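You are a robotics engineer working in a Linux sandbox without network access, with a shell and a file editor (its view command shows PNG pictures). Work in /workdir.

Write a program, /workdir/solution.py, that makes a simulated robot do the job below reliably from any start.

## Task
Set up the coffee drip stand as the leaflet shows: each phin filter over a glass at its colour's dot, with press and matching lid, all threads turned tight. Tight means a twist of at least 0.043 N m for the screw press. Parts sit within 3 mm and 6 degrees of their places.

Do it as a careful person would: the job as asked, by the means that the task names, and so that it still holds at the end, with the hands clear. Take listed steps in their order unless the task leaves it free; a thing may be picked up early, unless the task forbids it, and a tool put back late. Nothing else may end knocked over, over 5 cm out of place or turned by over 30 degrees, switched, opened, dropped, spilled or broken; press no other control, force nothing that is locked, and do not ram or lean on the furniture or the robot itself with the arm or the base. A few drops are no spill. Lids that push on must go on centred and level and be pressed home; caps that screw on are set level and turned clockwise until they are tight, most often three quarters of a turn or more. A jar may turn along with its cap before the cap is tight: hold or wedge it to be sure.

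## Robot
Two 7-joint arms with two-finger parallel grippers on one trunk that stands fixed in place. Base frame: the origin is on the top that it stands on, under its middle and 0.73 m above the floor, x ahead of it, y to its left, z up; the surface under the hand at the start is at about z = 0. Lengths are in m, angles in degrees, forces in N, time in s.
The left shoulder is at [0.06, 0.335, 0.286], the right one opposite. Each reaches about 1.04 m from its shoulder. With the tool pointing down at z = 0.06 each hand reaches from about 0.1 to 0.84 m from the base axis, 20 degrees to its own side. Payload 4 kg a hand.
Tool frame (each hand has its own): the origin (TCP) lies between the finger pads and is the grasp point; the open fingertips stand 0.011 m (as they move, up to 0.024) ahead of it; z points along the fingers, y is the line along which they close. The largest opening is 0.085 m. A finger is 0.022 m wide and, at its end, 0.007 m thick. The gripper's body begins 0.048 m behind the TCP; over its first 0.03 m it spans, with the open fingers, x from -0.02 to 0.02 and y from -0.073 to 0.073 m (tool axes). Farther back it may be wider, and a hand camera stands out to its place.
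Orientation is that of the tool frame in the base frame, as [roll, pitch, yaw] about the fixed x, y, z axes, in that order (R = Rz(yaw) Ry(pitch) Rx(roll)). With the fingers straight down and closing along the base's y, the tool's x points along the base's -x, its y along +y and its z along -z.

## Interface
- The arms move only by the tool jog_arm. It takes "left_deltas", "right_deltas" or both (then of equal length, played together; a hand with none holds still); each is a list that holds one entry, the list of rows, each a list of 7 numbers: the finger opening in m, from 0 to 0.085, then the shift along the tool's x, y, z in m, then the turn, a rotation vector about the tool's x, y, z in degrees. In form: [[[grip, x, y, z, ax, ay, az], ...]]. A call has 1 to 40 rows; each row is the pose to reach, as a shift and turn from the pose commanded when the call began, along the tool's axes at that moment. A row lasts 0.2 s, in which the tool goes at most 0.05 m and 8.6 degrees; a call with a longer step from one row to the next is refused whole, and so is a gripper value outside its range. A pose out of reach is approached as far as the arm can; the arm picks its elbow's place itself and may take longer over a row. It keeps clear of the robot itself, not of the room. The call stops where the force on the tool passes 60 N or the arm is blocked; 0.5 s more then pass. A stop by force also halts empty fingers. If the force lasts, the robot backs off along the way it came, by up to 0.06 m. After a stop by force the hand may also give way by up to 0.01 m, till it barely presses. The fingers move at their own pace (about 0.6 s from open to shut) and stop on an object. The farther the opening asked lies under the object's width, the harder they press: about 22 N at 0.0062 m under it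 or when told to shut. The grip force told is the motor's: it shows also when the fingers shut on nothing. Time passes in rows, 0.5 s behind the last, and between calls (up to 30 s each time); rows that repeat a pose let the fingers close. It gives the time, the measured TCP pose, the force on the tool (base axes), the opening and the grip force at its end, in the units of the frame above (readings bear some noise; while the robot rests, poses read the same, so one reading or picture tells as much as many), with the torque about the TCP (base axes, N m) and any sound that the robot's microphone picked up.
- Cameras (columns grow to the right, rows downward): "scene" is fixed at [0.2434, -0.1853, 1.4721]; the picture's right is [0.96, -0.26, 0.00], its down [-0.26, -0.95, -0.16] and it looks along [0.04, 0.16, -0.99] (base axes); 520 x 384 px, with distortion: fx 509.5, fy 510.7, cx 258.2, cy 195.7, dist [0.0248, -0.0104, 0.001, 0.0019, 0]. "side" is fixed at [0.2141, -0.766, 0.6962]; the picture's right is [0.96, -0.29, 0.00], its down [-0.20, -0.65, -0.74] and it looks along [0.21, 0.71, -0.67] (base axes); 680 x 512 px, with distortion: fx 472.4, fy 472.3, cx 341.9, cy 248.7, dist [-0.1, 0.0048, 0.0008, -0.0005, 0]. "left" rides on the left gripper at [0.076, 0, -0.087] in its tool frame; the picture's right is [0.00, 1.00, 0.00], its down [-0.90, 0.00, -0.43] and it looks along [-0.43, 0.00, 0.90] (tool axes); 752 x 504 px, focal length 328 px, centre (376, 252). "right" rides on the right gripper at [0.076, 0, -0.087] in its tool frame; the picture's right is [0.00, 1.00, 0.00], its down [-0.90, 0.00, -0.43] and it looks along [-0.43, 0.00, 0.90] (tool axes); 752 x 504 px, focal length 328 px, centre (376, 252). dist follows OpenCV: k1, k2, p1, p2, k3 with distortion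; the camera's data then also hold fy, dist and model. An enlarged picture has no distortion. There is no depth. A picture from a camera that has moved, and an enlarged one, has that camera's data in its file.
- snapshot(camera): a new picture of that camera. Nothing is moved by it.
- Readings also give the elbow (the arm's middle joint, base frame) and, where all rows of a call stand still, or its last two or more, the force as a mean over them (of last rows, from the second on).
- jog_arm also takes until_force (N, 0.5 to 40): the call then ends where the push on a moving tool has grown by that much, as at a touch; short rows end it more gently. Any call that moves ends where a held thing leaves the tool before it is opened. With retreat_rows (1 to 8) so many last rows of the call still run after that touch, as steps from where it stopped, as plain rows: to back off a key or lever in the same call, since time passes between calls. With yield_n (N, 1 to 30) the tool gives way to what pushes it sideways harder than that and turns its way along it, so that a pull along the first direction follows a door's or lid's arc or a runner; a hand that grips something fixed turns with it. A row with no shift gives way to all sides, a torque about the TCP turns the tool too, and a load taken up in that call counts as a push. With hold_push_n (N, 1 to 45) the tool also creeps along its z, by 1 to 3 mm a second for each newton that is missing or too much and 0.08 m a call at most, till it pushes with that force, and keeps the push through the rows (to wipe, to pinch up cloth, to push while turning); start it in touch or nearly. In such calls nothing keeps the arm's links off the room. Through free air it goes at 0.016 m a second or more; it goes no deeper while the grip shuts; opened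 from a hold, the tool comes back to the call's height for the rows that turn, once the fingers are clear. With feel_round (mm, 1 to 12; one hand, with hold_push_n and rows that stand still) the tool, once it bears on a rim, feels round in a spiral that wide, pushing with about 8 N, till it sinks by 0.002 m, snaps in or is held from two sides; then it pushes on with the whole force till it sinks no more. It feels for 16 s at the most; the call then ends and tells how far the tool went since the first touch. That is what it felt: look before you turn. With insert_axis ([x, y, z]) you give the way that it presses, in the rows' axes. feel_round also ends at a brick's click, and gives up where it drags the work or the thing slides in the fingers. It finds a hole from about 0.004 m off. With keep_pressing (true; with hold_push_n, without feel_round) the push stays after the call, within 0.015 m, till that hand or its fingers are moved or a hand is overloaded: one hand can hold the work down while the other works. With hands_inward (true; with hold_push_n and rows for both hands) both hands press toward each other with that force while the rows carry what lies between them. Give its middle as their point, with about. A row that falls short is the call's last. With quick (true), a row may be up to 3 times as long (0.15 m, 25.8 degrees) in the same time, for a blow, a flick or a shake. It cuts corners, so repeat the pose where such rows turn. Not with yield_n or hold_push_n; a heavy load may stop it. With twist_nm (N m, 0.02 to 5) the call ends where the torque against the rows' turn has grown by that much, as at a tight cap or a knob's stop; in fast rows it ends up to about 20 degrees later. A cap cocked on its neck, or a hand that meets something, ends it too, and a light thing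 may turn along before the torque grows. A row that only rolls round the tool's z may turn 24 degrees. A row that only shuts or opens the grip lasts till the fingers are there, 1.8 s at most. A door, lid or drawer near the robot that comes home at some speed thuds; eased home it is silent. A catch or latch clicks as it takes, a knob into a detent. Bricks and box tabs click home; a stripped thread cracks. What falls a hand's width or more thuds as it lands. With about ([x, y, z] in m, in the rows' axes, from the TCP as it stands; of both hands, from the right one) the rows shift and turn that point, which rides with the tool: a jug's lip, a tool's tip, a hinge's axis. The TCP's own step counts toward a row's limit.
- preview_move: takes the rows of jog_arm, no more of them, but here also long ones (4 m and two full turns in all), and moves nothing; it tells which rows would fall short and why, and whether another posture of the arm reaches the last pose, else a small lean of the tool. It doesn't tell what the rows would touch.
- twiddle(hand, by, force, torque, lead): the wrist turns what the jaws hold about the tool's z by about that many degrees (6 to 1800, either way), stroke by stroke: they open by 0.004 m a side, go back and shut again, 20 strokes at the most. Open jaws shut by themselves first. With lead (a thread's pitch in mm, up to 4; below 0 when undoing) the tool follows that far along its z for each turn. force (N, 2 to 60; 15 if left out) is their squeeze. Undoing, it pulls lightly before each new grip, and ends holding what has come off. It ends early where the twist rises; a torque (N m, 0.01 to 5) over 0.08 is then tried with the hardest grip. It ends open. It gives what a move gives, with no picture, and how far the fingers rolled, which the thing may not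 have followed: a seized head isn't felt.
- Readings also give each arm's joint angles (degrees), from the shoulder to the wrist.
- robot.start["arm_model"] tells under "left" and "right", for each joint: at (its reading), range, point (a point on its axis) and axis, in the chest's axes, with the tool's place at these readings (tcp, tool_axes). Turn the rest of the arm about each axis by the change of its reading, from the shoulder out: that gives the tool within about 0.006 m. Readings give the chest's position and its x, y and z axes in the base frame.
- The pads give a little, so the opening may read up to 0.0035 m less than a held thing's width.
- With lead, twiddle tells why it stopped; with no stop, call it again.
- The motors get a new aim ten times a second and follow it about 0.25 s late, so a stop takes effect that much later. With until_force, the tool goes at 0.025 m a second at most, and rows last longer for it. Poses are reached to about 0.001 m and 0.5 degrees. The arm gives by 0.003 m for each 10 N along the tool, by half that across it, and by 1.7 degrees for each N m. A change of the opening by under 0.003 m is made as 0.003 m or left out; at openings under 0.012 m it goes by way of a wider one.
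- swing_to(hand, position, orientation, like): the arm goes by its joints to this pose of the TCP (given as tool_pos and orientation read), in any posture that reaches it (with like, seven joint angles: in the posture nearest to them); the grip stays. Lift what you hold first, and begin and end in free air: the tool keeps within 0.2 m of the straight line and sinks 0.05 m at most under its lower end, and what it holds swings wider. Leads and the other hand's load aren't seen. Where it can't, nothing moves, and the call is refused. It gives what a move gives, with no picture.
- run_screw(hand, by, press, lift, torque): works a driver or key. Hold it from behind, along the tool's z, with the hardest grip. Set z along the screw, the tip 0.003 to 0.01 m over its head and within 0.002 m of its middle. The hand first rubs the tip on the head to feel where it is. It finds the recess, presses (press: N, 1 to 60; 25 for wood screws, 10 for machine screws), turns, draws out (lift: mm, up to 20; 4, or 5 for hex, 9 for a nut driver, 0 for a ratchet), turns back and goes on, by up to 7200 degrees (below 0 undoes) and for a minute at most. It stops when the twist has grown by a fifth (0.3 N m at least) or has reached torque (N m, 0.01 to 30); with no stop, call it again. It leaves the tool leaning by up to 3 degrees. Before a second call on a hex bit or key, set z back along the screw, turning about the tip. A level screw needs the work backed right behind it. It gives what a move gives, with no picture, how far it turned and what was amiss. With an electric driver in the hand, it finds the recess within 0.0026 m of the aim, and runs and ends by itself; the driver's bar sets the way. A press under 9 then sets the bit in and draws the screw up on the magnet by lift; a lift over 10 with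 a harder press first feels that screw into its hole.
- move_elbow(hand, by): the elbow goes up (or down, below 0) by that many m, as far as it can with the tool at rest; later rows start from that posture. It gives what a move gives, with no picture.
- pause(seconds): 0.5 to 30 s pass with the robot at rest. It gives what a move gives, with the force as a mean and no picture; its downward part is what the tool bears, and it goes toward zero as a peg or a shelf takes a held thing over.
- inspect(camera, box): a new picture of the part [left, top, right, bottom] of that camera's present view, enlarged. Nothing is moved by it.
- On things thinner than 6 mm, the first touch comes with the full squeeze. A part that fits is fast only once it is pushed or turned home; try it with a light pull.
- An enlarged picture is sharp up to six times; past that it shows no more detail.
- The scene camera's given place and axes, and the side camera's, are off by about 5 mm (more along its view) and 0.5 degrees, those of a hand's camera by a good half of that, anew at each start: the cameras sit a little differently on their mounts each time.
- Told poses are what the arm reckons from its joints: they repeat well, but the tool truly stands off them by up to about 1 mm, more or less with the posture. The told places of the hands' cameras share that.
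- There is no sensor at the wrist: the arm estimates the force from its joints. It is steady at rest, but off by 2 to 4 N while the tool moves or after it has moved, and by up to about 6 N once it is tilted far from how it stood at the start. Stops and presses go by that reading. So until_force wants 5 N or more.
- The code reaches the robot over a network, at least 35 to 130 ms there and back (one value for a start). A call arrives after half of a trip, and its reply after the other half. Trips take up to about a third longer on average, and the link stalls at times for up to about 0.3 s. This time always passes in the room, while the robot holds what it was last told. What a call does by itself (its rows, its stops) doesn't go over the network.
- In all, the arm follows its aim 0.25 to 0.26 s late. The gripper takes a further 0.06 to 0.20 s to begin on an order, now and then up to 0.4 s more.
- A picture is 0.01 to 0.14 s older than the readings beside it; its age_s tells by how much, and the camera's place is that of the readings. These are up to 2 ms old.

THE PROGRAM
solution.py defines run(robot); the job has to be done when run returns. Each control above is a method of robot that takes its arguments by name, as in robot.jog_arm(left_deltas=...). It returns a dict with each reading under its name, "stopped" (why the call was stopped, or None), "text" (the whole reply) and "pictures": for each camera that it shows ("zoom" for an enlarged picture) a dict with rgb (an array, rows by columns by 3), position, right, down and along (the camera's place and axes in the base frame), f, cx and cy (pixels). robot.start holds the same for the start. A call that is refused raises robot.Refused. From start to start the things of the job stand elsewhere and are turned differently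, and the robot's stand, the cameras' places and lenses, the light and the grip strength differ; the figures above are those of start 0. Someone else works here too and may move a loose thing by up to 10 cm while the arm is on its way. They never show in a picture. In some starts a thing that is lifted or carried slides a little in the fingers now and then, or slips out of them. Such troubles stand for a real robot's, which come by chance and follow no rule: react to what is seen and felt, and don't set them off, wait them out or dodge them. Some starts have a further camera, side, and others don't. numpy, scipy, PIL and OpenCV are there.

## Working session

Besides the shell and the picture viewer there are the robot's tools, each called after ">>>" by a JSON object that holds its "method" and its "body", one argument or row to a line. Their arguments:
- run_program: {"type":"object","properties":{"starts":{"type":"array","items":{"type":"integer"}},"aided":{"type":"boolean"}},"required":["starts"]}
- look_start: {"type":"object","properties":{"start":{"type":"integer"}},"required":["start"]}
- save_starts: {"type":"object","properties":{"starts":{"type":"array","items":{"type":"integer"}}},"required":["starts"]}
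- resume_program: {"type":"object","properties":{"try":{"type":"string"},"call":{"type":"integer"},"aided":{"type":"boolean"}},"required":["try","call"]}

Start 0 reads:
t: 0.0
left_tool_pos: [0.4503, 0.4907, 0.2682]
left_orientation: [180.0, 0.0, 179.8]
left_force: [0.0, 0.0, 0.0]
left_torque: [0.0, 0.0, 0.0]
left_gripper_width: 0.085
left_grasp_force: 0.1
left_joint angles: [1.0, 18.8, 32.1, 93.6, -10.5, 70.6, -146.6]
left_elbow: [0.1988, 0.3339, 0.6829]
right_tool_pos: [0.3755, -0.0214, 0.3104]
right_orientation: [-180.0, 0.0, -180.0]
right_force: [0.0, 0.0, 0.0]
right_torque: [0.0, 0.0, 0.0]
right_gripper_width: 0.085
right_grasp_force: 0.0
right_joint angles: [41.9, 18.7, -3.3, 83.3, 1.1, 78.1, 134.8]
right_elbow: [0.163, -0.2439, 0.685]
chest position: [0.0, -0.0, 0.2858]
chest axes: [[1.0, -0.0004, 0.0], [0.0004, 1.0, 0.0], [0.0, 0.0, 1.0]]
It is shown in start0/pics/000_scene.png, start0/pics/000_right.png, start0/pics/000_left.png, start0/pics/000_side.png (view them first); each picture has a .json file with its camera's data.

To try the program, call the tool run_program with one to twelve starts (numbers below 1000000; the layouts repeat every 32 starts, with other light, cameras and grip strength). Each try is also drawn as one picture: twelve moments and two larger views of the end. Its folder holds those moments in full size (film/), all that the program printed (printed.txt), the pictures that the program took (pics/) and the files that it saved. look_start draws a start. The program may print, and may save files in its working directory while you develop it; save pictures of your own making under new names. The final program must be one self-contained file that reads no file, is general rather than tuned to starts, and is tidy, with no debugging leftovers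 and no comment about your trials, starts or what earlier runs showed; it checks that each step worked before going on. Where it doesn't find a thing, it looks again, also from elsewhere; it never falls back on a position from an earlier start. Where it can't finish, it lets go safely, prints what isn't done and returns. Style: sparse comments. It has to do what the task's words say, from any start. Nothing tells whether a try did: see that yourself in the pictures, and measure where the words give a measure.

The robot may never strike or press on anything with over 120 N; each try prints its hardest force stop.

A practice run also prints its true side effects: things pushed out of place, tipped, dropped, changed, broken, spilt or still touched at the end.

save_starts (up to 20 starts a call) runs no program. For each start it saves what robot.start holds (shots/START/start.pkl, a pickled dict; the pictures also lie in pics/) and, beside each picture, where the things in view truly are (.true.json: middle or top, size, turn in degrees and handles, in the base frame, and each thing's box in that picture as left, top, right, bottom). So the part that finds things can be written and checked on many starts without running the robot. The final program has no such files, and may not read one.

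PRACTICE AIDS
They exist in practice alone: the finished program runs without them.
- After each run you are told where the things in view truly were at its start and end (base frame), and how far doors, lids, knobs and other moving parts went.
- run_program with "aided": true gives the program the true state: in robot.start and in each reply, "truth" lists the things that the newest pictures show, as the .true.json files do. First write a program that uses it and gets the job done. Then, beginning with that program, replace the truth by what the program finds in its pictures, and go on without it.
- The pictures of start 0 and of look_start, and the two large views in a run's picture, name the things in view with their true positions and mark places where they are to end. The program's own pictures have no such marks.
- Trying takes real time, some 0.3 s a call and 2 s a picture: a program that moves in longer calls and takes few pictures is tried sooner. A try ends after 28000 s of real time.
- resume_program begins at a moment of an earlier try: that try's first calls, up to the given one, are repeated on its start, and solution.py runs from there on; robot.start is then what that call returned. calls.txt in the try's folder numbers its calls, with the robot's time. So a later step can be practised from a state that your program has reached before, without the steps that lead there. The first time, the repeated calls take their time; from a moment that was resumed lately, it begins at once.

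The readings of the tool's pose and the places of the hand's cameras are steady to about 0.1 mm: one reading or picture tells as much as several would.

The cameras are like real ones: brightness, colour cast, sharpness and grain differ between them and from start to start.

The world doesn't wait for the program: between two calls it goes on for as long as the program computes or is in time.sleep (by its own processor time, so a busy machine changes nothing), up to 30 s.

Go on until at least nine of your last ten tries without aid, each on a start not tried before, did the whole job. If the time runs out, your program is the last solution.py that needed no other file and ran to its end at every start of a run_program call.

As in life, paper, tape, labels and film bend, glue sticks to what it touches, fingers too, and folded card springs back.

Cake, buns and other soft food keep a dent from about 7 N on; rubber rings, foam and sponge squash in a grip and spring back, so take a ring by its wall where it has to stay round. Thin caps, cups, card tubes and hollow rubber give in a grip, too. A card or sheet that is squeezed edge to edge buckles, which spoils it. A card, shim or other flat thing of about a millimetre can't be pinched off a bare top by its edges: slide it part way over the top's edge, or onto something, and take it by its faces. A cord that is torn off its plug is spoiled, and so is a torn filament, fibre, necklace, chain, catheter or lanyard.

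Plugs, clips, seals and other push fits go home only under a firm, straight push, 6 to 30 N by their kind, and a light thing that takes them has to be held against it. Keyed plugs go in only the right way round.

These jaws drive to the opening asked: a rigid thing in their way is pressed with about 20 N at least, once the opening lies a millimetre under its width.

```bash
cd /workdir; ls -laR . | head -50; cat start0/pics/*.json; nproc; free -g; python3 --version; python3 -c "import cv2, scipy, numpy; print(cv2.__version__, scipy.__version__, numpy.__version__)"
```

```text
.:
total 16
drwxr-xr-x  4 agent agent 4096 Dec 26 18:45 .
drwxr-xr-x 22 root  root  4096 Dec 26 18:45 ..
drwxr-xr-x  2 agent agent 4096 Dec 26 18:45 pics
drwxr-xr-x  3 agent agent 4096 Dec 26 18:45 start0

./pics:
total 8
drwxr-xr-x 2 agent agent 4096 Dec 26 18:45 .
drwxr-xr-x 4 agent agent 4096 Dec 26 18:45 ..

./start0:
total 12
drwxr-xr-x 3 agent agent 4096 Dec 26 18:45 .
drwxr-xr-x 4 agent agent 4096 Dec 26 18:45 ..
drwxr-xr-x 2 agent agent 4096 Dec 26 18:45 pics

./start0/pics:
total 2080
drwxr-xr-x 2 agent agent   4096 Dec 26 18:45 .
drwxr-xr-x 3 agent agent   4096 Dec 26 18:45 ..
-rw-r--r-- 1 agent agent    195 Jan  1  1970 000_left.json
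-rw-r--r-- 1 agent agent 500195 Jan  1  1970 000_left.png
-rw-r--r-- 1 agent agent    193 Jan  1  1970 000_right.json
-rw-r--r-- 1 agent agent 642963 Jan  1  1970 000_right.png
-rw-r--r-- 1 agent agent    275 Jan  1  1970 000_scene.json
-rw-r--r-- 1 agent agent 359530 Jan  1  1970 000_scene.png
-rw-r--r-- 1 agent agent    273 Jan  1  1970 000_side.json
-rw-r--r-- 1 agent agent 595312 Jan  1  1970 000_side.png
{"position": [0.3742, 0.4911, 0.3552], "right": [0.003, 1.0, 0.0011], "down": [0.9025, -0.0031, 0.4307], "along": [0.4307, -0.0003, -0.9026], "f": 328.3, "cx": 376.0, "cy": 252.0, "age_s": 0.119}{"position": [0.2991, -0.022, 0.3968], "right": [0.0005, 1.0, 0.0013], "down": [0.9026, -0.001, 0.4304], "along": [0.4304, 0.001, -0.9026], "f": 328.3, "cx": 376.0, "cy": 252.0, "age_s": 0.119}{"position": [0.2434, -0.1853, 1.4721], "right": [0.9644, -0.2645, 0.0], "down": [-0.2609, -0.9513, -0.1643], "along": [0.0435, 0.1585, -0.9864], "f": 509.5, "cx": 258.2, "cy": 195.7, "fy": 510.7, "dist": [0.0248, -0.0104, 0.001, 0.0019, 0], "model": "radial", "age_s": 0.11}{"position": [0.2141, -0.766, 0.6962], "right": [0.957, -0.2902, 0.0], "down": [-0.1956, -0.6451, -0.7386], "along": [0.2143, 0.7068, -0.6741], "f": 472.4, "cx": 341.9, "cy": 248.7, "fy": 472.3, "dist": [-0.1, 0.0048, 0.0008, -0.0005, 0], "model": "radial", "age_s": 0.098}2
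               total        used        free      shared  buff/cache   available
Mem:               3           0           3           0           0           3
Swap:              0           0           0
Python 3.13.15
4.12.0 1.16.1 2.3.5
```

View /workdir/start0/pics/000_scene.png

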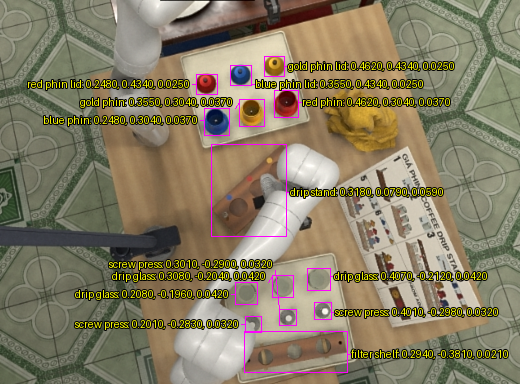

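View /workdir/start0/pics/000_right.png

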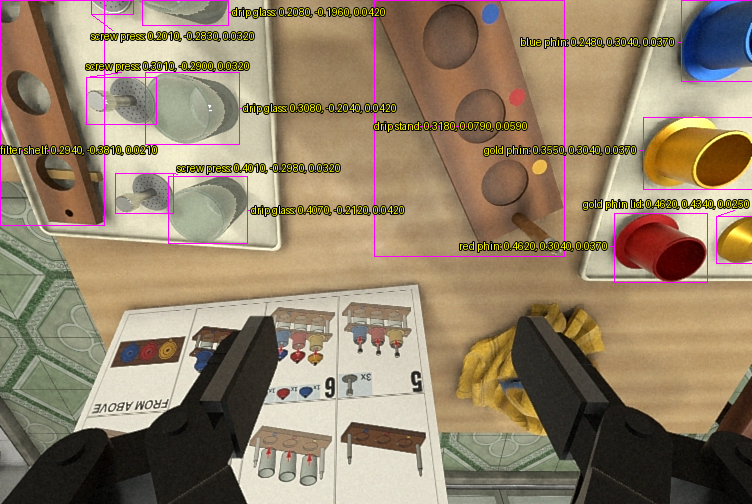

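View /workdir/start0/pics/000_left.png

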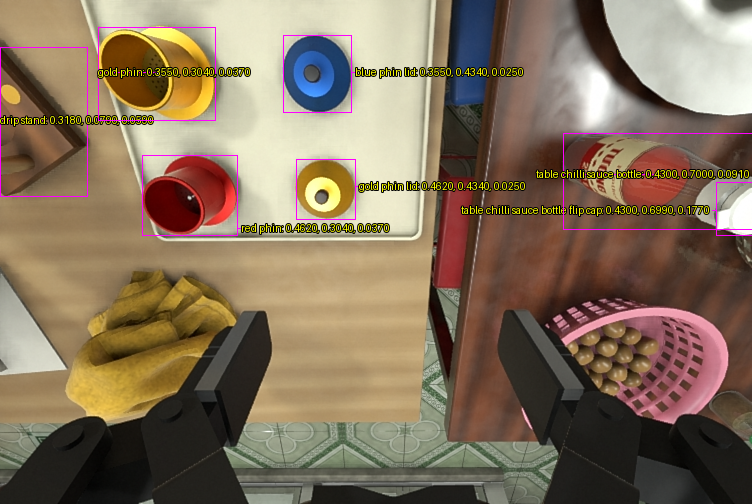

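View /workdir/start0/pics/000_side.png

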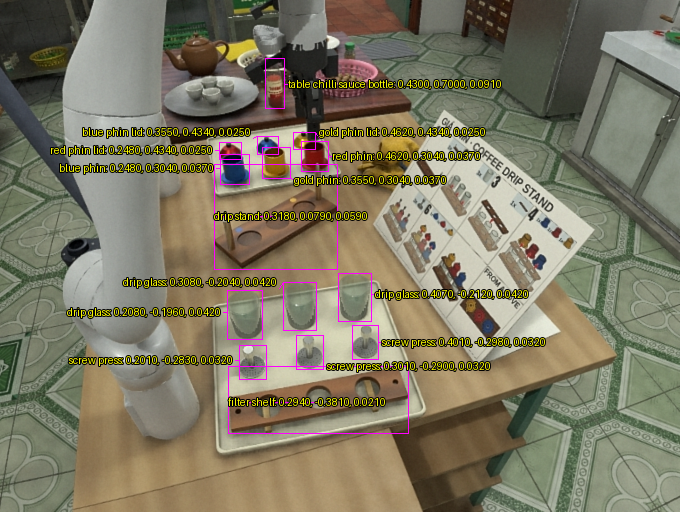

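>>> {"method": "save_starts", "body": {
  "starts": [0,1,2,3,4,5,6,7,8,9,10,11,12,13,14,15]
}}

```text
shots/0: start.pkl, pics/000_scene.true.json, pics/000_right.true.json, pics/000_left.true.json, pics/000_side.true.json
shots/1: start.pkl, pics/000_scene.true.json, pics/000_right.true.json, pics/000_left.true.json, pics/000_side.true.json
shots/2: start.pkl, pics/000_scene.true.json, pics/000_right.true.json, pics/000_left.true.json, pics/000_side.true.json
shots/3: start.pkl, pics/000_scene.true.json, pics/000_right.true.json, pics/000_left.true.json, pics/000_side.true.json
shots/4: start.pkl, pics/000_scene.true.json, pics/000_right.true.json, pics/000_left.true.json, pics/000_side.true.json
shots/5: start.pkl, pics/000_scene.true.json, pics/000_right.true.json, pics/000_left.true.json, pics/000_side.true.json
shots/6: start.pkl, pics/000_scene.true.json, pics/000_right.true.json, pics/000_left.true.json, pics/000_side.true.json
shots/7: start.pkl, pics/000_scene.true.json, pics/000_right.true.json, pics/000_left.true.json, pics/000_side.true.json
shots/8: start.pkl, pics/000_scene.true.json, pics/000_right.true.json, pics/000_left.true.json, pics/000_side.true.json
shots/9: start.pkl, pics/000_scene.true.json, pics/000_right.true.json, pics/000_left.true.json, pics/000_side.true.json
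shots/10: start.pkl, pics/000_scene.true.json, pics/000_right.true.json, pics/000_left.true.json, pics/000_side.true.json
shots/11: start.pkl, pics/000_scene.true.json, pics/000_right.true.json, pics/000_left.true.json, pics/000_side.true.json
shots/12: start.pkl, pics/000_scene.true.json, pics/000_right.true.json, pics/000_left.true.json, pics/000_side.true.json
shots/13: start.pkl, pics/000_scene.true.json, pics/000_right.true.json, pics/000_left.true.json, pics/000_side.true.json
shots/14: start.pkl, pics/000_scene.true.json, pics/000_right.true.json, pics/000_left.true.json, pics/000_side.true.json
shots/15: start.pkl, pics/000_scene.true.json, pics/000_right.true.json, pics/000_left.true.json, pics/000_side.true.json
```

```bash
cd /workdir; ls shots/0 shots/0/pics; cat shots/0/pics/000_scene.true.json; python3 -c "
import pickle
s=pickle.load(open('shots/0/start.pkl','rb'))
for k,v in s.items():
    if k=='pictures':
        for c,p in v.items(): print(c,{a:(b if a!='rgb' else b.shape) for a,b in p.items()})
    else: print(k,v)
"
```

```text
shots/0:
pics
start.pkl

shots/0/pics:
000_left.json
000_left.png
000_left.true.json
000_right.json
000_right.png
000_right.true.json
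000_scene.json
000_scene.png
000_scene.true.json
000_side.json
000_side.png
000_side.true.json
{"time_s": 0.0, "things": [{"name": "drip stand", "centre": [0.318, 0.079, 0.059], "size": [0.28, 0.104, 0.118], "yaw": -152.0, "tilt": 0, "foot_top_z": [0.0, 0.118], "box": [211, 144, 286, 236]}, {"name": "filter shelf", "centre": [0.294, -0.381, 0.021], "size": [0.28, 0.056, 0.012], "yaw": -4.0, "tilt": 0, "foot_top_z": [0.015, 0.027], "box": [244, 331, 347, 372]}, {"name": "drip glass", "centre": [0.208, -0.196, 0.042], "size": [0.058, 0.058, 0.072], "yaw": -94.0, "tilt": 0, "foot_top_z": [0.006, 0.078], "box": [235, 282, 257, 304]}, {"name": "gold phin", "centre": [0.355, 0.304, 0.037], "size": [0.074, 0.074, 0.062], "yaw": -90.0, "tilt": 0, "foot_top_z": [0.006, 0.068], "box": [239, 99, 264, 126]}, {"name": "gold phin lid", "centre": [0.462, 0.434, 0.025], "size": [0.063, 0.061, 0.037], "yaw": -90.0, "tilt": 0, "foot_top_z": [0.006, 0.043], "box": [264, 56, 284, 76]}, {"name": "drip glass", "centre": [0.308, -0.204, 0.042], "size": [0.058, 0.058, 0.072], "yaw": -94.0, "tilt": 0, "foot_top_z": [0.006, 0.078], "box": [272, 275, 293, 297]}, {"name": "red phin", "centre": [0.462, 0.304, 0.037], "size": [0.074, 0.074, 0.062], "yaw": -90.0, "tilt": 0, "foot_top_z": [0.006, 0.068], "box": [274, 90, 298, 117]}, {"name": "red phin lid", "centre": [0.248, 0.434, 0.025], "size": [0.063, 0.061, 0.037], "yaw": -90.0, "tilt": 0, "foot_top_z": [0.006, 0.043], "box": [196, 74, 217, 94]}, {"name": "drip glass", "centre": [0.407, -0.212, 0.042], "size": [0.058, 0.058, 0.072], "yaw": -94.0, "tilt": 0, "foot_top_z": [0.006, 0.078], "box": [307, 268, 330, 290]}, {"name": "blue phin", "centre": [0.248, 0.304, 0.037], "size": [0.074, 0.074, 0.062], "yaw": -90.0, "tilt": 0, "foot_top_z": [0.006,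 0.068], "box": [204, 108, 229, 135]}, {"name": "blue phin lid", "centre": [0.355, 0.434, 0.025], "size": [0.063, 0.061, 0.037], "yaw": -90.0, "tilt": 0, "foot_top_z": [0.006, 0.043], "box": [230, 65, 251, 85]}, {"name": "screw press", "centre": [0.201, -0.283, 0.032], "size": [0.046, 0.046, 0.052], "yaw": -94.0, "tilt": 0, "foot_top_z": [0.006, 0.058], "box": [245, 316, 261, 332]}, {"name": "screw press", "centre": [0.301, -0.29, 0.032], "size": [0.046, 0.046, 0.052], "yaw": -94.0, "tilt": 0, "foot_top_z": [0.006, 0.058], "box": [279, 309, 296, 325]}, {"name": "screw press", "centre": [0.401, -0.298, 0.032], "size": [0.046, 0.046, 0.052], "yaw": -94.0, "tilt": 0, "foot_top_z": [0.006, 0.058], "box": [314, 302, 331, 319]}, {"name": "table chilli sauce bottle flip cap", "centre": [0.43, 0.699, 0.177], "handles": [[0.436, 0.683, 0.178]], "moves": "turns", "axis": [-0.94, -0.34, 0.0], "pivot": [0.425, 0.715, 0.172], "now": -0.0, "shut_open": [0.0, 150.0]}, {"name": "table chilli sauce bottle", "centre": [0.43, 0.7, 0.091], "size": [0.05, 0.05, 0.162], "yaw": 20.0, "tilt": 0, "foot_top_z": [0.01, 0.172]}]}stopped None
text t: 0.0
left_tool_pos: [0.4503, 0.4907, 0.2682]
left_orientation: [180.0, 0.0, 179.8]
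left_force: [0.0, 0.0, 0.0]
left_torque: [0.0, 0.0, 0.0]
left_gripper_width: 0.085
left_grasp_force: 0.1
left_joint angles: [1.0, 18.8, 32.1, 93.6, -10.5, 70.6, -146.6]
left_elbow: [0.1988, 0.3339, 0.6829]
right_tool_pos: [0.3755, -0.0214, 0.3104]
right_orientation: [-180.0, 0.0, -180.0]
right_force: [0.0, 0.0, 0.0]
right_torque: [0.0, 0.0, 0.0]
right_gripper_width: 0.085
right_grasp_force: 0.0
right_joint angles: [41.9, 18.7, -3.3, 83.3, 1.1, 78.1, 134.8]
right_elbow: [0.163, -0.2439, 0.685]
chest position: [0.0, -0.0, 0.2858]
chest axes: [[1.0, -0.0004, 0.0], [0.0004, 1.0, 0.0], [0.0, 0.0, 1.0]]
t 0.0
left_tool_pos [0.4503, 0.4907, 0.2682]
left_orientation [180.0, 0.0, 179.8]
left_force [0.0, 0.0, 0.0]
left_torque [0.0, 0.0, 0.0]
left_gripper_width 0.085
left_grasp_force 0.1
left_joint angles [1.0, 18.8, 32.1, 93.6, -10.5, 70.6, -146.6]
left_elbow [0.1988, 0.3339, 0.6829]
right_tool_pos [0.3755, -0.0214, 0.3104]
right_orientation [-180.0, 0.0, -180.0]
right_force [0.0, 0.0, 0.0]
right_torque [0.0, 0.0, 0.0]
right_gripper_width 0.085
right_grasp_force 0.0
right_joint angles [41.9, 18.7, -3.3, 83.3, 1.1, 78.1, 134.8]
right_elbow [0.163, -0.2439, 0.685]
chest position [0.0, -0.0, 0.2858]
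chest axes [[1.0, -0.0004, 0.0], [0.0004, 1.0, 0.0], [0.0, 0.0, 1.0]]
scene {'position': array([ 0.2434, -0.1853,  1.4721]), 'right': array([ 0.9644, -0.2645,  0.    ]), 'down': array([-0.2609, -0.9513, -0.1643]), 'along': array([ 0.0435,  0.1585, -0.9864]), 'f': 509.5, 'cx': 258.2, 'cy': 195.7, 'fy': 510.7, 'dist': array([ 0.0248, -0.0104,  0.001 ,  0.0019,  0.    ]), 'model': 'radial', 'age_s': 0.11, 'rgb': (384, 520, 3)}
right {'position': array([ 0.2991, -0.022 ,  0.3968]), 'right': array([5.0e-04, 1.0e+00, 1.3e-03]), 'down': array([ 0.9026, -0.001 ,  0.4304]), 'along': array([ 0.4304,  0.001 , -0.9026]), 'f': 328.3, 'cx': 376.0, 'cy': 252.0, 'age_s': 0.119, 'rgb': (504, 752, 3)}
left {'position': array([0.3742, 0.4911, 0.3552]), 'right': array([0.003 , 1.    , 0.0011]), 'down': array([ 0.9025, -0.0031,  0.4307]), 'along': array([ 4.307e-01, -3.000e-04, -9.026e-01]), 'f': 328.3, 'cx': 376.0, 'cy': 252.0, 'age_s': 0.119, 'rgb': (504, 752, 3)}
side {'position': array([ 0.2141, -0.766 ,  0.6962]), 'right': array([ 0.957 , -0.2902,  0.    ]), 'down': array([-0.1956, -0.6451, -0.7386]), 'along': array([ 0.2143,  0.7068, -0.6741]), 'f': 472.4, 'cx': 341.9, 'cy': 248.7, 'fy': 472.3, 'dist': array([-0.1   ,  0.0048,  0.0008, -0.0005,  0.    ]), 'model': 'radial', 'age_s': 0.098, 'rgb': (512, 680, 3)}
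arm_model {'left': {'at': [0.96, 18.76, 32.12, 93.64, -10.47, 70.59, -146.58], 'range': [[-175.0, 175.0], [-126.0, 126.0], [-175.0, 175.0], [2.0, 145.0], [-175.0, 175.0], [-117.0, 117.0], [-175.0, 175.0]], 'point': [[0.06, 0.33, -0.1283], [0.0601, 0.3354, 0.0], [0.1278, 0.3406, 0.1992], [0.1986, 0.334, 0.3974], [0.3661, 0.4364, 0.3271], [0.4498, 0.4911, 0.2919], [0.4499, 0.4909, 0.1245]], 'axis': [[0.0, 0.0, -1.0], [0.0167, 0.9999, 0.0], [0.3215, -0.0054, 0.9469], [-0.4892, 0.8553, 0.171], [0.7887, 0.5175, -0.3319], [-0.5487, 0.836, -0.0005], [0.0006, -0.0002, -1.0]], 'slides': [False, False, False, False, False, False, False], 'tcp': [0.45, 0.4909, -0.0176], 'tool_axes': [[-1.0, 0.0025, -0.0006], [0.0025, 1.0, -0.0002], [0.0006, -0.0002, -1.0]]}, 'right': {'at': [41.88, 18.66, -3.3, 83.26, 1.08, 78.09, 134.76], 'range': [[-175.0, 175.0], [-126.0, 126.0], [-175.0, 175.0], [2.0, 145.0], [-175.0, 175.0], [-117.0, 117.0], [-175.0, 175.0]], 'point': [[0.06, -0.33, -0.1283], [0.0636, -0.334, 0.0], [0.118, -0.2938, 0.1994], [0.1636, -0.2444, 0.3988], [0.3027, -0.095, 0.3559], [0.3756, -0.0213, 0.3341], [0.3755, -0.0212, 0.1666]], 'axis': [[0.0, 0.0, 1.0], [-0.6676, 0.7445, 0.0], [-0.2382, -0.2136, -0.9474], [-0.7071, 0.7069, 0.0184], [-0.6891, -0.6947, 0.2061], [-0.7099, 0.7043, 0.0], [-0.0002, -0.0002, 1.0]], 'slides': [False, False, False, False, False, False, False], 'tcp': [0.3755, -0.0211, 0.0246], 'tool_axes': [[-1.0, 0.0003, -0.0002], [0.0003, 1.0, 0.0002], [0.0002, 0.0002, -1.0]]}}
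```

```bash
cd /workdir; mkdir -p v; python3 -c "
import pickle,numpy as np,cv2
ims=[]
for i in range(16):
    s=pickle.load(open(f'shots/{i}/start.pkl','rb'))
    im=s['pictures']['scene']['rgb'][:,:,::-1].copy()
    print(i,im.shape,list(s['pictures']),s['left_tool_pos'],s['right_tool_pos'],s['pictures']['scene']['position'])
    im=cv2.resize(im,(520,384))
    cv2.putText(im,str(i),(5,25),0,0.9,(0,0,255),2)
    ims.append(im)
cv2.imwrite('v/a.png',np.vstack([np.hstack(ims[i*3:i*3+3]) for i in range(3)]))
ims+= [ims[0]*0]*2
cv2.imwrite('v/b.png',np.vstack([np.hstack(ims[9+i*3:9+i*3+3]) for i in range(3)]))
"
```

```text
0 (384, 520, 3) ['scene', 'right', 'left', 'side'] [0.4503, 0.4907, 0.2682] [0.3755, -0.0214, 0.3104] [ 0.2434 -0.1853  1.4721]
1 (384, 520, 3) ['scene', 'right', 'left', 'side'] [0.4119, 0.4726, 0.3531] [0.3742, 0.0384, 0.287] [0.6046 0.1205 1.4471]
2 (384, 520, 3) ['scene', 'right', 'left', 'side'] [0.4746, 0.546, 0.3019] [0.3757, 0.0166, 0.3198] [ 0.3632 -0.0947  1.532 ]
3 (384, 520, 3) ['scene', 'right', 'left', 'side'] [0.4106, 0.3564, 0.3232] [0.3757, 0.0214, 0.294] [8.0000e-04 1.0450e-01 1.1217e+00]
4 (384, 520, 3) ['scene', 'right', 'left', 'side'] [0.4959, 0.5342, 0.3036] [0.3733, 0.0486, 0.2488] [0.5136 0.1682 1.128 ]
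5 (384, 520, 3) ['scene', 'right', 'left', 'side'] [0.4791, 0.5007, 0.3251] [0.3756, 0.0221, 0.3035] [ 0.3255 -0.0887  1.5161]
6 (384, 520, 3) ['scene', 'right', 'left', 'side'] [0.4419, 0.4006, 0.268] [0.3763, 0.0037, 0.3343] [0.532  0.08   1.1523]
7 (384, 520, 3) ['scene', 'right', 'left', 'side'] [0.4947, 0.5236, 0.2776] [0.3755, -0.0319, 0.3148] [0.6063 0.077  1.1075]
8 (384, 520, 3) ['scene', 'right', 'left', 'side'] [0.4407, 0.6098, 0.259] [0.3756, 0.0286, 0.2998] [-0.0348  0.0034  1.1189]
9 (384, 520, 3) ['scene', 'right', 'left', 'side'] [0.4874, 0.3674, 0.2452] [0.3759, -0.0174, 0.2974] [0.604  0.0107 1.1092]
10 (384, 520, 3) ['scene', 'right', 'left', 'side'] [0.4115, 0.6295, 0.2779] [0.4507, 0.0899, 0.2951] [0.5796 0.0943 1.1459]
11 (384, 520, 3) ['scene', 'right', 'left', 'side'] [0.4909, 0.5702, 0.2677] [0.374, 0.0417, 0.3404] [ 0.4258 -0.2155  1.5474]
12 (384, 520, 3) ['scene', 'right', 'left', 'side'] [0.4575, 0.4664, 0.3072] [0.4542, -0.0711, 0.2737] [-0.0453 -0.0489  1.083 ]
13 (384, 520, 3) ['scene', 'right', 'left', 'side'] [0.4222, 0.4635, 0.2803] [0.376, 0.0001, 0.2721] [0.0144 0.0694 1.1027]
14 (384, 520, 3) ['scene', 'right', 'left', 'side'] [0.4277, 0.6188, 0.2893] [0.3747, 0.0348, 0.3069] [0.1607 0.2067 1.1978]
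15 (384, 520, 3) ['scene', 'right', 'left', 'side'] [0.4296, 0.442, 0.3148] [0.3751, 0.0345, 0.2511] [ 0.542  -0.336   1.3936]
```

View /workdir/v/a.png

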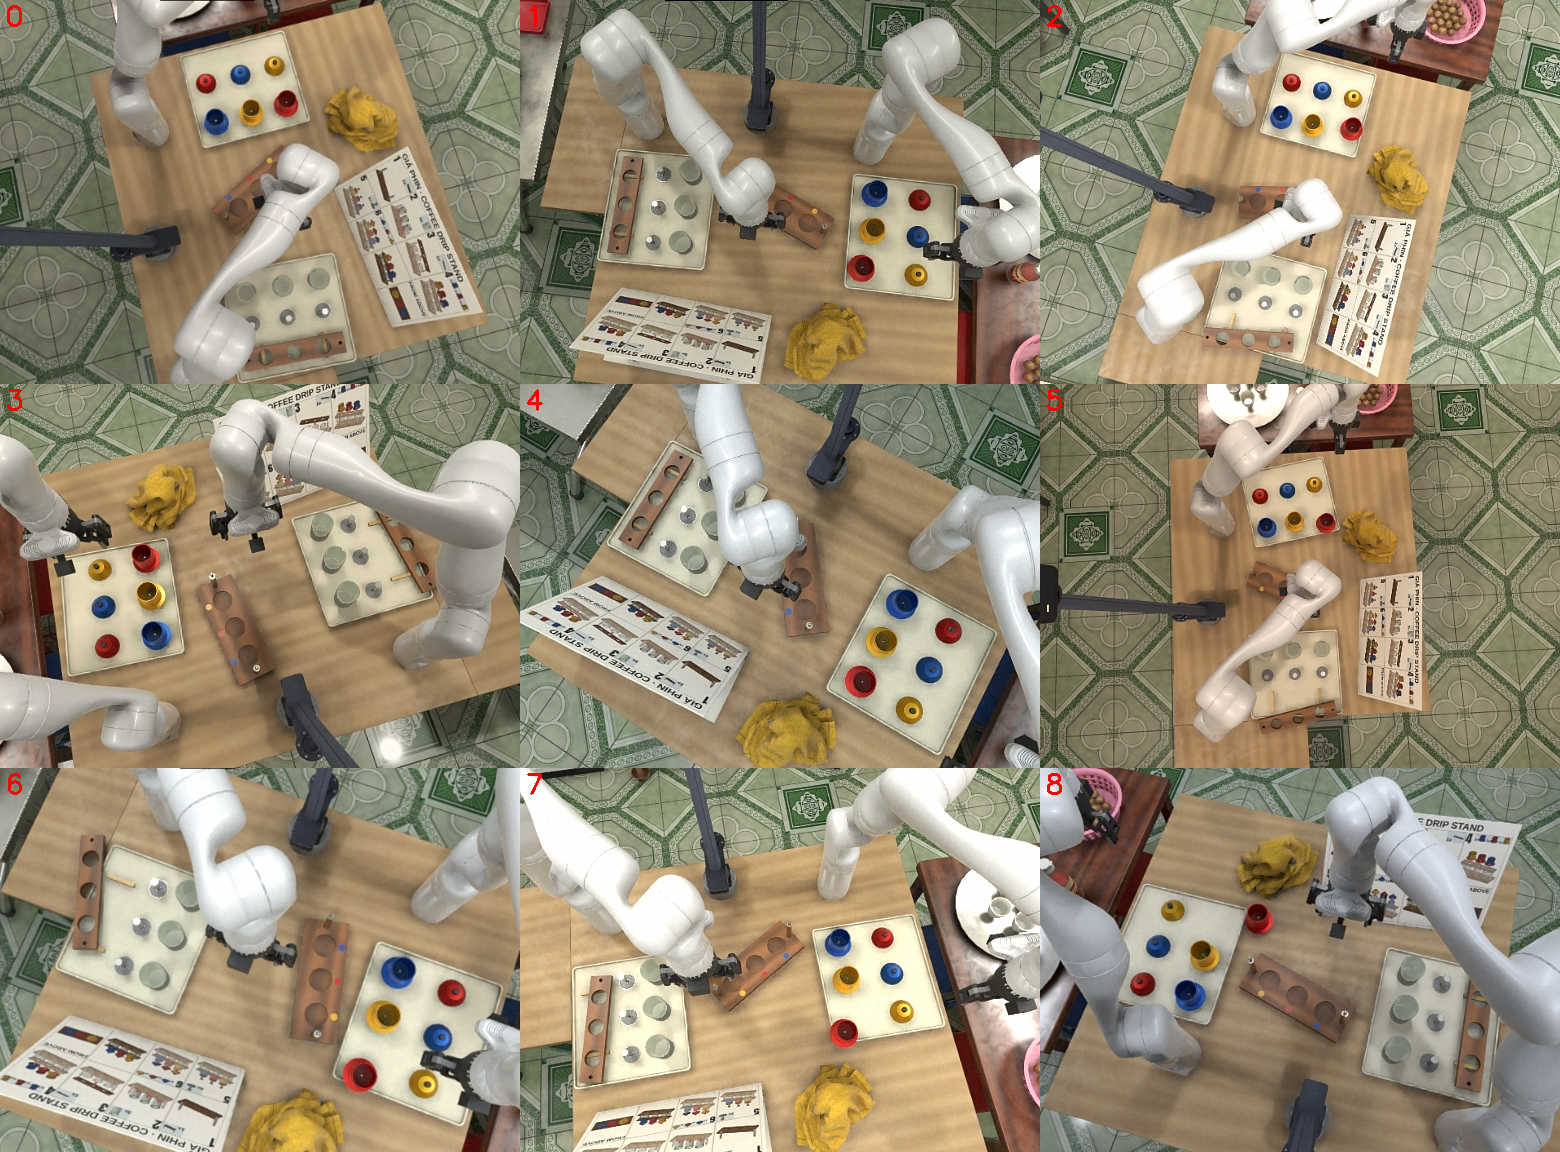

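View /workdir/v/b.png

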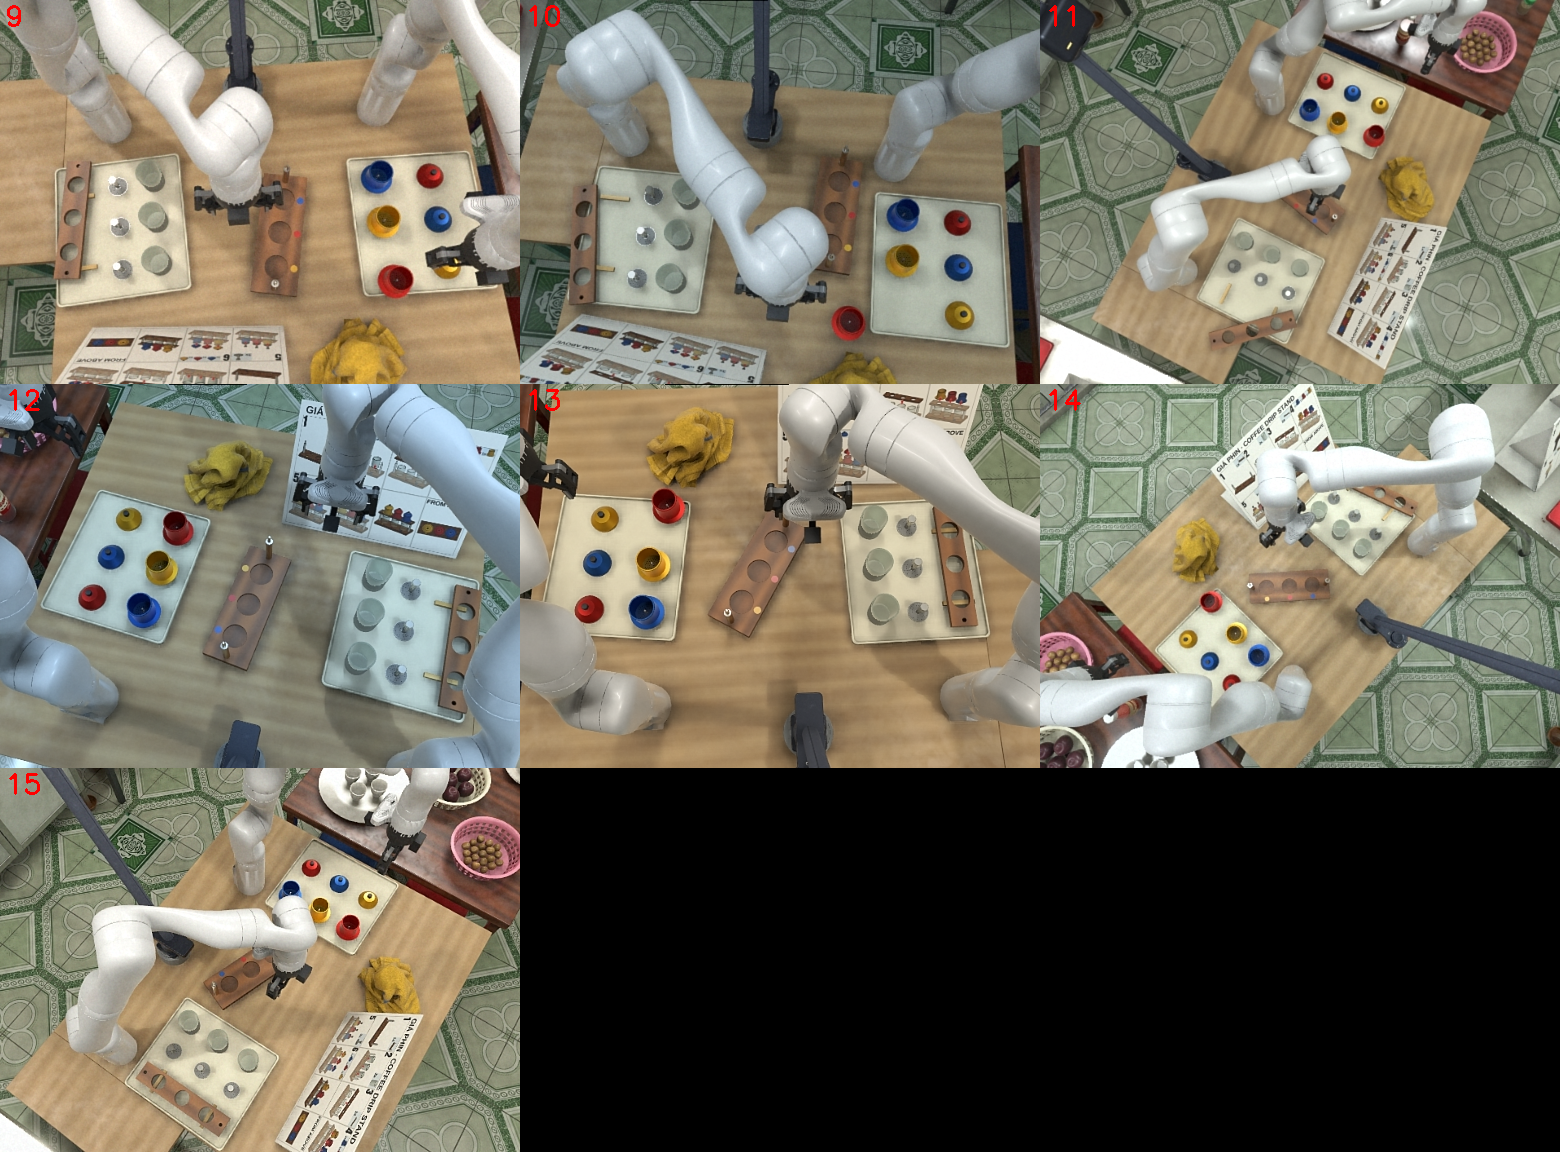

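>>> {"method": "save_starts", "body": {
  "starts": [16,17,18,19,20,21]
}}

```text
shots/16: start.pkl, pics/000_scene.true.json, pics/000_right.true.json, pics/000_left.true.json, pics/000_side.true.json
shots/17: start.pkl, pics/000_scene.true.json, pics/000_right.true.json, pics/000_left.true.json, pics/000_side.true.json
shots/18: start.pkl, pics/000_scene.true.json, pics/000_right.true.json, pics/000_left.true.json, pics/000_side.true.json
shots/19: start.pkl, pics/000_scene.true.json, pics/000_right.true.json, pics/000_left.true.json, pics/000_side.true.json
shots/20: start.pkl, pics/000_scene.true.json, pics/000_right.true.json, pics/000_left.true.json, pics/000_side.true.json
shots/21: start.pkl, pics/000_scene.true.json, pics/000_right.true.json, pics/000_left.true.json, pics/000_side.true.json
```

```bash
cd /workdir; python3 -c "
import json,glob
for i in range(22):
    T={}
    for c in ['scene','side','left','right']:
        for t in json.load(open(f'shots/{i}/pics/000_{c}.true.json'))['things']:
            T[(t['name'],tuple(t['centre']))]=t
    print('---',i)
    for k in sorted(T):
        t=T[k]
        if 'chilli' in t['name']: continue
        if t['name'] in ('drip stand','filter shelf','red phin') or t.get('tilt') or i<2: print('  ',t['name'],t['centre'],t.get('size'),t.get('yaw'),t.get('tilt'),t.get('foot_top_z'))
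    print('   n=',len(T), set(k[0] for k in T)-{'drip stand','filter shelf','red phin','blue phin','gold phin','red phin lid','blue phin lid','gold phin lid','drip glass','screw press','table chilli sauce bottle flip cap','table chilli sauce bottle'})
"
```

```text
--- 0
   blue phin [0.248, 0.304, 0.037] [0.074, 0.074, 0.062] -90.0 0 [0.006, 0.068]
   blue phin lid [0.355, 0.434, 0.025] [0.063, 0.061, 0.037] -90.0 0 [0.006, 0.043]
   drip glass [0.208, -0.196, 0.042] [0.058, 0.058, 0.072] -94.0 0 [0.006, 0.078]
   drip glass [0.308, -0.204, 0.042] [0.058, 0.058, 0.072] -94.0 0 [0.006, 0.078]
   drip glass [0.407, -0.212, 0.042] [0.058, 0.058, 0.072] -94.0 0 [0.006, 0.078]
   drip stand [0.318, 0.079, 0.059] [0.28, 0.104, 0.118] -152.0 0 [0.0, 0.118]
   filter shelf [0.294, -0.381, 0.021] [0.28, 0.056, 0.012] -4.0 0 [0.015, 0.027]
   gold phin [0.355, 0.304, 0.037] [0.074, 0.074, 0.062] -90.0 0 [0.006, 0.068]
   gold phin lid [0.462, 0.434, 0.025] [0.063, 0.061, 0.037] -90.0 0 [0.006, 0.043]
   red phin [0.462, 0.304, 0.037] [0.074, 0.074, 0.062] -90.0 0 [0.006, 0.068]
   red phin lid [0.248, 0.434, 0.025] [0.063, 0.061, 0.037] -90.0 0 [0.006, 0.043]
   screw press [0.201, -0.283, 0.032] [0.046, 0.046, 0.052] -94.0 0 [0.006, 0.058]
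   screw press [0.301, -0.29, 0.032] [0.046, 0.046, 0.052] -94.0 0 [0.006, 0.058]
   screw press [0.401, -0.298, 0.032] [0.046, 0.046, 0.052] -94.0 0 [0.006, 0.058]
   n= 16 set()
--- 1
   blue phin [0.198, 0.354, 0.037] [0.074, 0.074, 0.062] -90.0 0 [0.006, 0.068]
   blue phin lid [0.305, 0.484, 0.025] [0.063, 0.061, 0.037] -90.0 0 [0.006, 0.043]
   drip glass [0.205, -0.17, 0.042] [0.058, 0.058, 0.072] -89.0 0 [0.006, 0.078]
   drip glass [0.305, -0.167, 0.042] [0.058, 0.058, 0.072] -89.0 0 [0.006, 0.078]
   drip glass [0.405, -0.165, 0.042] [0.058, 0.058, 0.072] -89.0 0 [0.006, 0.078]
   drip stand [0.271, 0.1, 0.059] [0.28, 0.104, 0.118] -114.0 0 [0.0, 0.118]
   filter shelf [0.309, -0.345, 0.021] [0.28, 0.056, 0.012] 1.0 0 [0.015, 0.027]
   gold phin [0.305, 0.354, 0.037] [0.074, 0.074, 0.062] -90.0 0 [0.006, 0.068]
   gold phin lid [0.412, 0.484, 0.025] [0.063, 0.061, 0.037] -90.0 0 [0.006, 0.043]
   phin tray [0.305, 0.439, 0.007] [0.3, 0.33, 0.014] -90.0 0 [0.0, 0.014]
   red phin [0.412, 0.332, 0.037] [0.074, 0.074, 0.062] -144.0 0 [0.006, 0.068]
   red phin lid [0.198, 0.484, 0.025] [0.063, 0.061, 0.037] -90.0 0 [0.006, 0.043]
   screw press [0.207, -0.257, 0.032] [0.046, 0.046, 0.052] -89.0 0 [0.006, 0.058]
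   screw press [0.307, -0.254, 0.032] [0.046, 0.046, 0.052] -89.0 0 [0.006, 0.058]
   screw press [0.407, -0.252, 0.032] [0.046, 0.046, 0.052] -89.0 0 [0.006, 0.058]
   n= 16 {'phin tray'}
--- 2
   drip stand [0.272, 0.073, 0.059] [0.28, 0.104, 0.118] -166.0 0 [0.0, 0.118]
   filter shelf [0.284, -0.368, 0.021] [0.28, 0.056, 0.012] -169.0 0 [0.015, 0.027]
   red phin [0.428, 0.367, 0.037] [0.074, 0.074, 0.062] 42.0 0 [0.006, 0.068]
   n= 16 set()
--- 3
   drip stand [0.237, 0.096, 0.059] [0.28, 0.104, 0.118] -169.0 0 [0.0, 0.118]
   filter shelf [0.335, -0.42, 0.021] [0.28, 0.056, 0.012] 7.0 1 [0.014, 0.027]
   red phin [0.484, 0.284, 0.037] [0.074, 0.074, 0.062] -94.0 0 [0.006, 0.068]
   n= 16 {'drip stand leaflet', 'phin tray'}
--- 4
   drip stand [0.286, 0.088, 0.059] [0.28, 0.104, 0.118] 38.0 0 [0.0, 0.118]
   filter shelf [0.296, -0.339, 0.021] [0.28, 0.056, 0.012] 3.0 0 [0.015, 0.027]
   red phin [0.428, 0.338, 0.037] [0.074, 0.074, 0.062] -89.0 0 [0.006, 0.068]
   n= 16 set()
--- 5
   drip stand [0.288, 0.077, 0.059] [0.28, 0.104, 0.118] -25.0 0 [0.0, 0.118]
   filter shelf [0.308, -0.393, 0.019] [0.28, 0.056, 0.012] 11.0 14 [0.0, 0.039]
   red phin [0.453, 0.31, 0.037] [0.074, 0.074, 0.062] -161.0 0 [0.006, 0.068]
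   n= 16 set()
--- 6
   drip stand [0.325, 0.145, 0.059] [0.28, 0.104, 0.118] -167.0 0 [0.0, 0.118]
   filter shelf [0.318, -0.435, 0.02] [0.28, 0.056, 0.012] -159.0 3 [0.011, 0.03]
   red phin [0.494, 0.296, 0.037] [0.074, 0.074, 0.062] 25.0 0 [0.006, 0.068]
   n= 16 {'phin tray'}
--- 7
   drip stand [0.267, 0.065, 0.059] [0.28, 0.104, 0.118] 122.0 0 [0.0, 0.118]
   filter shelf [0.371, -0.374, 0.021] [0.28, 0.056, 0.012] 172.0 0 [0.015, 0.027]
   red phin [0.494, 0.268, 0.037] [0.074, 0.074, 0.062] 17.0 0 [0.006, 0.068]
   n= 16 set()
--- 8
   drip stand [0.268, 0.098, 0.059] [0.28, 0.104, 0.118] -105.0 0 [0.0, 0.118]
   filter shelf [0.296, -0.336, 0.021] [0.28, 0.056, 0.012] 1.0 0 [0.015, 0.027]
   red phin [0.442, 0.25, 0.031] [0.074, 0.074, 0.062] 71.0 0 [0.0, 0.062]
   n= 16 set()
--- 9
   drip stand [0.363, 0.064, 0.059] [0.28, 0.104, 0.118] 170.0 0 [0.0, 0.118]
   filter shelf [0.297, -0.411, 0.021] [0.28, 0.056, 0.012] 177.0 0 [0.015, 0.027]
   red phin [0.491, 0.31, 0.037] [0.074, 0.074, 0.062] 176.0 0 [0.006, 0.068]
   n= 16 {'phin tray', 'yellow t-shirt'}
--- 10
   drip stand [0.205, 0.195, 0.059] [0.28, 0.104, 0.118] 176.0 0 [0.0, 0.118]
   filter shelf [0.337, -0.377, 0.021] [0.28, 0.056, 0.012] 12.0 3 [0.012, 0.029]
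   red phin [0.454, 0.241, 0.031] [0.074, 0.074, 0.062] -27.0 0 [0.0, 0.062]
   n= 16 set()
--- 11
   drip stand [0.312, 0.068, 0.059] [0.28, 0.104, 0.118] -13.0 0 [0.0, 0.118]
   filter shelf [0.352, -0.395, 0.019] [0.28, 0.056, 0.012] 41.0 7 [0.0, 0.039]
   red phin [0.44, 0.366, 0.037] [0.074, 0.074, 0.062] -127.0 0 [0.006, 0.068]
   n= 16 set()
--- 12
   drip stand [0.335, 0.064, 0.059] [0.28, 0.104, 0.118] 172.0 0 [0.0, 0.118]
   filter shelf [0.346, -0.405, 0.021] [0.28, 0.056, 0.012] 177.0 1 [0.014, 0.027]
   red phin [0.477, 0.274, 0.037] [0.074, 0.074, 0.062] -94.0 0 [0.006, 0.068]
   n= 16 {'drip stand leaflet'}
--- 13
   drip stand [0.347, 0.093, 0.059] [0.28, 0.104, 0.118] -30.0 0 [0.0, 0.118]
   filter shelf [0.349, -0.344, 0.021] [0.28, 0.056, 0.012] 2.0 0 [0.015, 0.027]
   red phin [0.503, 0.3, 0.037] [0.074, 0.074, 0.062] 32.0 0 [0.006, 0.068]
   n= 16 {'phin tray'}
--- 14
   drip stand [0.288, 0.112, 0.059] [0.28, 0.104, 0.118] -133.0 0 [0.0, 0.118]
   filter shelf [0.288, -0.359, 0.021] [0.28, 0.056, 0.012] 17.0 0 [0.015, 0.027]
   red phin [0.444, 0.339, 0.037] [0.074, 0.074, 0.062] -177.0 0 [0.006, 0.068]
   n= 16 set()
--- 15
   drip stand [0.237, 0.076, 0.059] [0.28, 0.104, 0.118] -110.0 0 [0.0, 0.118]
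   filter shelf [0.292, -0.34, 0.021] [0.28, 0.056, 0.012] 1.0 0 [0.015, 0.027]
   red phin [0.412, 0.354, 0.037] [0.074, 0.074, 0.062] -90.0 0 [0.006, 0.068]
   n= 16 {'drip stand leaflet', 'phin tray'}
--- 16
   drip stand [0.254, 0.051, 0.059] [0.28, 0.104, 0.118] -108.0 0 [0.0, 0.118]
   filter shelf [0.294, -0.423, 0.021] [0.28, 0.056, 0.012] 8.0 3 [0.013, 0.029]
   red phin [0.462, 0.304, 0.037] [0.074, 0.074, 0.062] -90.0 0 [0.006, 0.068]
   n= 16 {'drip stand leaflet'}
--- 17
   drip stand [0.348, 0.078, 0.059] [0.28, 0.104, 0.118] -170.0 0 [0.0, 0.118]
   filter shelf [0.314, -0.385, 0.021] [0.28, 0.056, 0.012] -2.0 0 [0.015, 0.027]
   red phin [0.472, 0.296, 0.037] [0.074, 0.074, 0.062] -91.0 0 [0.006, 0.068]
   n= 16 {'phin tray'}
--- 18
   drip stand [0.202, 0.102, 0.059] [0.28, 0.104, 0.118] -42.0 0 [0.0, 0.118]
   filter shelf [0.304, -0.331, 0.021] [0.28, 0.056, 0.012] 2.0 0 [0.015, 0.027]
   red phin [0.424, 0.375, 0.037] [0.074, 0.074, 0.062] 134.0 0 [0.006, 0.068]
   n= 16 {'phin tray'}
--- 19
   drip stand [0.271, 0.1, 0.059] [0.28, 0.104, 0.118] -29.0 0 [0.0, 0.118]
   filter shelf [0.289, -0.364, 0.021] [0.28, 0.056, 0.012] -156.0 2 [0.013, 0.029]
   red phin [0.435, 0.347, 0.037] [0.074, 0.074, 0.062] 96.0 0 [0.006, 0.068]
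   n= 16 {'drip stand leaflet'}
--- 20
   drip stand [0.321, 0.069, 0.059] [0.28, 0.104, 0.118] -14.0 0 [0.0, 0.118]
   filter shelf [0.303, -0.38, 0.021] [0.28, 0.056, 0.012] 178.0 0 [0.015, 0.027]
   red phin [0.463, 0.258, 0.037] [0.074, 0.074, 0.062] -87.0 0 [0.006, 0.068]
   n= 16 set()
--- 21
   drip stand [0.211, 0.124, 0.059] [0.28, 0.104, 0.118] 137.0 0 [0.0, 0.118]
   filter shelf [0.261, -0.349, 0.021] [0.28, 0.056, 0.012] 180.0 0 [0.015, 0.027]
   red phin [0.436, 0.386, 0.037] [0.074, 0.074, 0.062] 88.0 0 [0.006, 0.068]
   n= 16 {'phin tray'}
```

```bash
cd /workdir; mkdir -p dev; cat > dev/base0.py <<'EOF'
import numpy as np, cv2, time, pickle
from scipy.spatial.transform import Rotation as Rot

def rpy(o): return Rot.from_euler('xyz', o, degrees=True).as_matrix()
def down(yaw, pitch=0.0):
    return Rot.from_euler('z', yaw, degrees=True).as_matrix() @ Rot.from_euler('y', pitch, degrees=True).as_matrix() @ np.diag([-1.0, 1, -1])

class Arm:
    def __init__(s, robot, name):
        s.r, s.n = robot, name
        s.last = robot.start
        s.p = np.array(robot.start[name+'_tool_pos']); s.R = rpy(robot.start[name+'_orientation']); s.g = robot.start[name+'_gripper_width']
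        s.g=min(s.g,0.085)
    def sync(s, r):
        s.last=r
        s.p = np.array(r[s.n+'_tool_pos']); s.R = rpy(r[s.n+'_orientation'])
    def go(s, p=None, R=None, g=None, step=0.04, rstep=8, **kw):
        p = s.p if p is None else np.array(p, float); R = s.R if R is None else R
        g = s.g if g is None else g
        d = s.R.T @ (p - s.p); rv = Rot.from_matrix(s.R.T @ R).as_rotvec(degrees=True)
        n = int(max(1, np.ceil(np.linalg.norm(d)/step), np.ceil(np.linalg.norm(rv)/rstep)))
        rows = [[g, *(d*k/n), *(rv*k/n)] for k in range(1, n+1)]
        rows = [[float(x) for x in r] for r in rows]
        r = s.r.jog_arm(**{s.n+'_deltas': [rows]}, **kw)
        s.g = g; s.last = r
        if r['stopped']:
            print('stopped', r['stopped']); s.sync(r)
        else: s.p, s.R = p, R
        return r
EOF
cat dev/base0.py > solution.py; cat >> solution.py <<'EOF'

def run(robot):
    A = Arm(robot,'right')
    t=time.time()
    z = robot.inspect(camera='side', box=[370,100,600,370])
    print(z['text'], {k:(v if k!='rgb' else v.shape) for k,v in z['pictures']['zoom'].items()}, time.time()-t)
    t=time.time()
    r = A.go([0.50,-0.14,0.25], down(0,-15))
    print(r['text'], list(r['pictures']), list(r), time.time()-t)
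    t=time.time()
    z = robot.snapshot(camera='right')
    print(z['text'], time.time()-t)
    robot.inspect(camera='right', box=[100,0,400,200])
    robot.inspect(camera='right', box=[350,0,650,200])
    robot.inspect(camera='right', box=[100,150,400,350])
    robot.inspect(camera='right', box=[350,150,650,350])
    r = A.go([0.30,-0.28,0.2], down(0,0))
    z = robot.snapshot(camera='right')
    r = A.go([0.32,0.08,0.25], down(0,0))
    z = robot.snapshot(camera='right')
EOF
```

```text
(no output)
```

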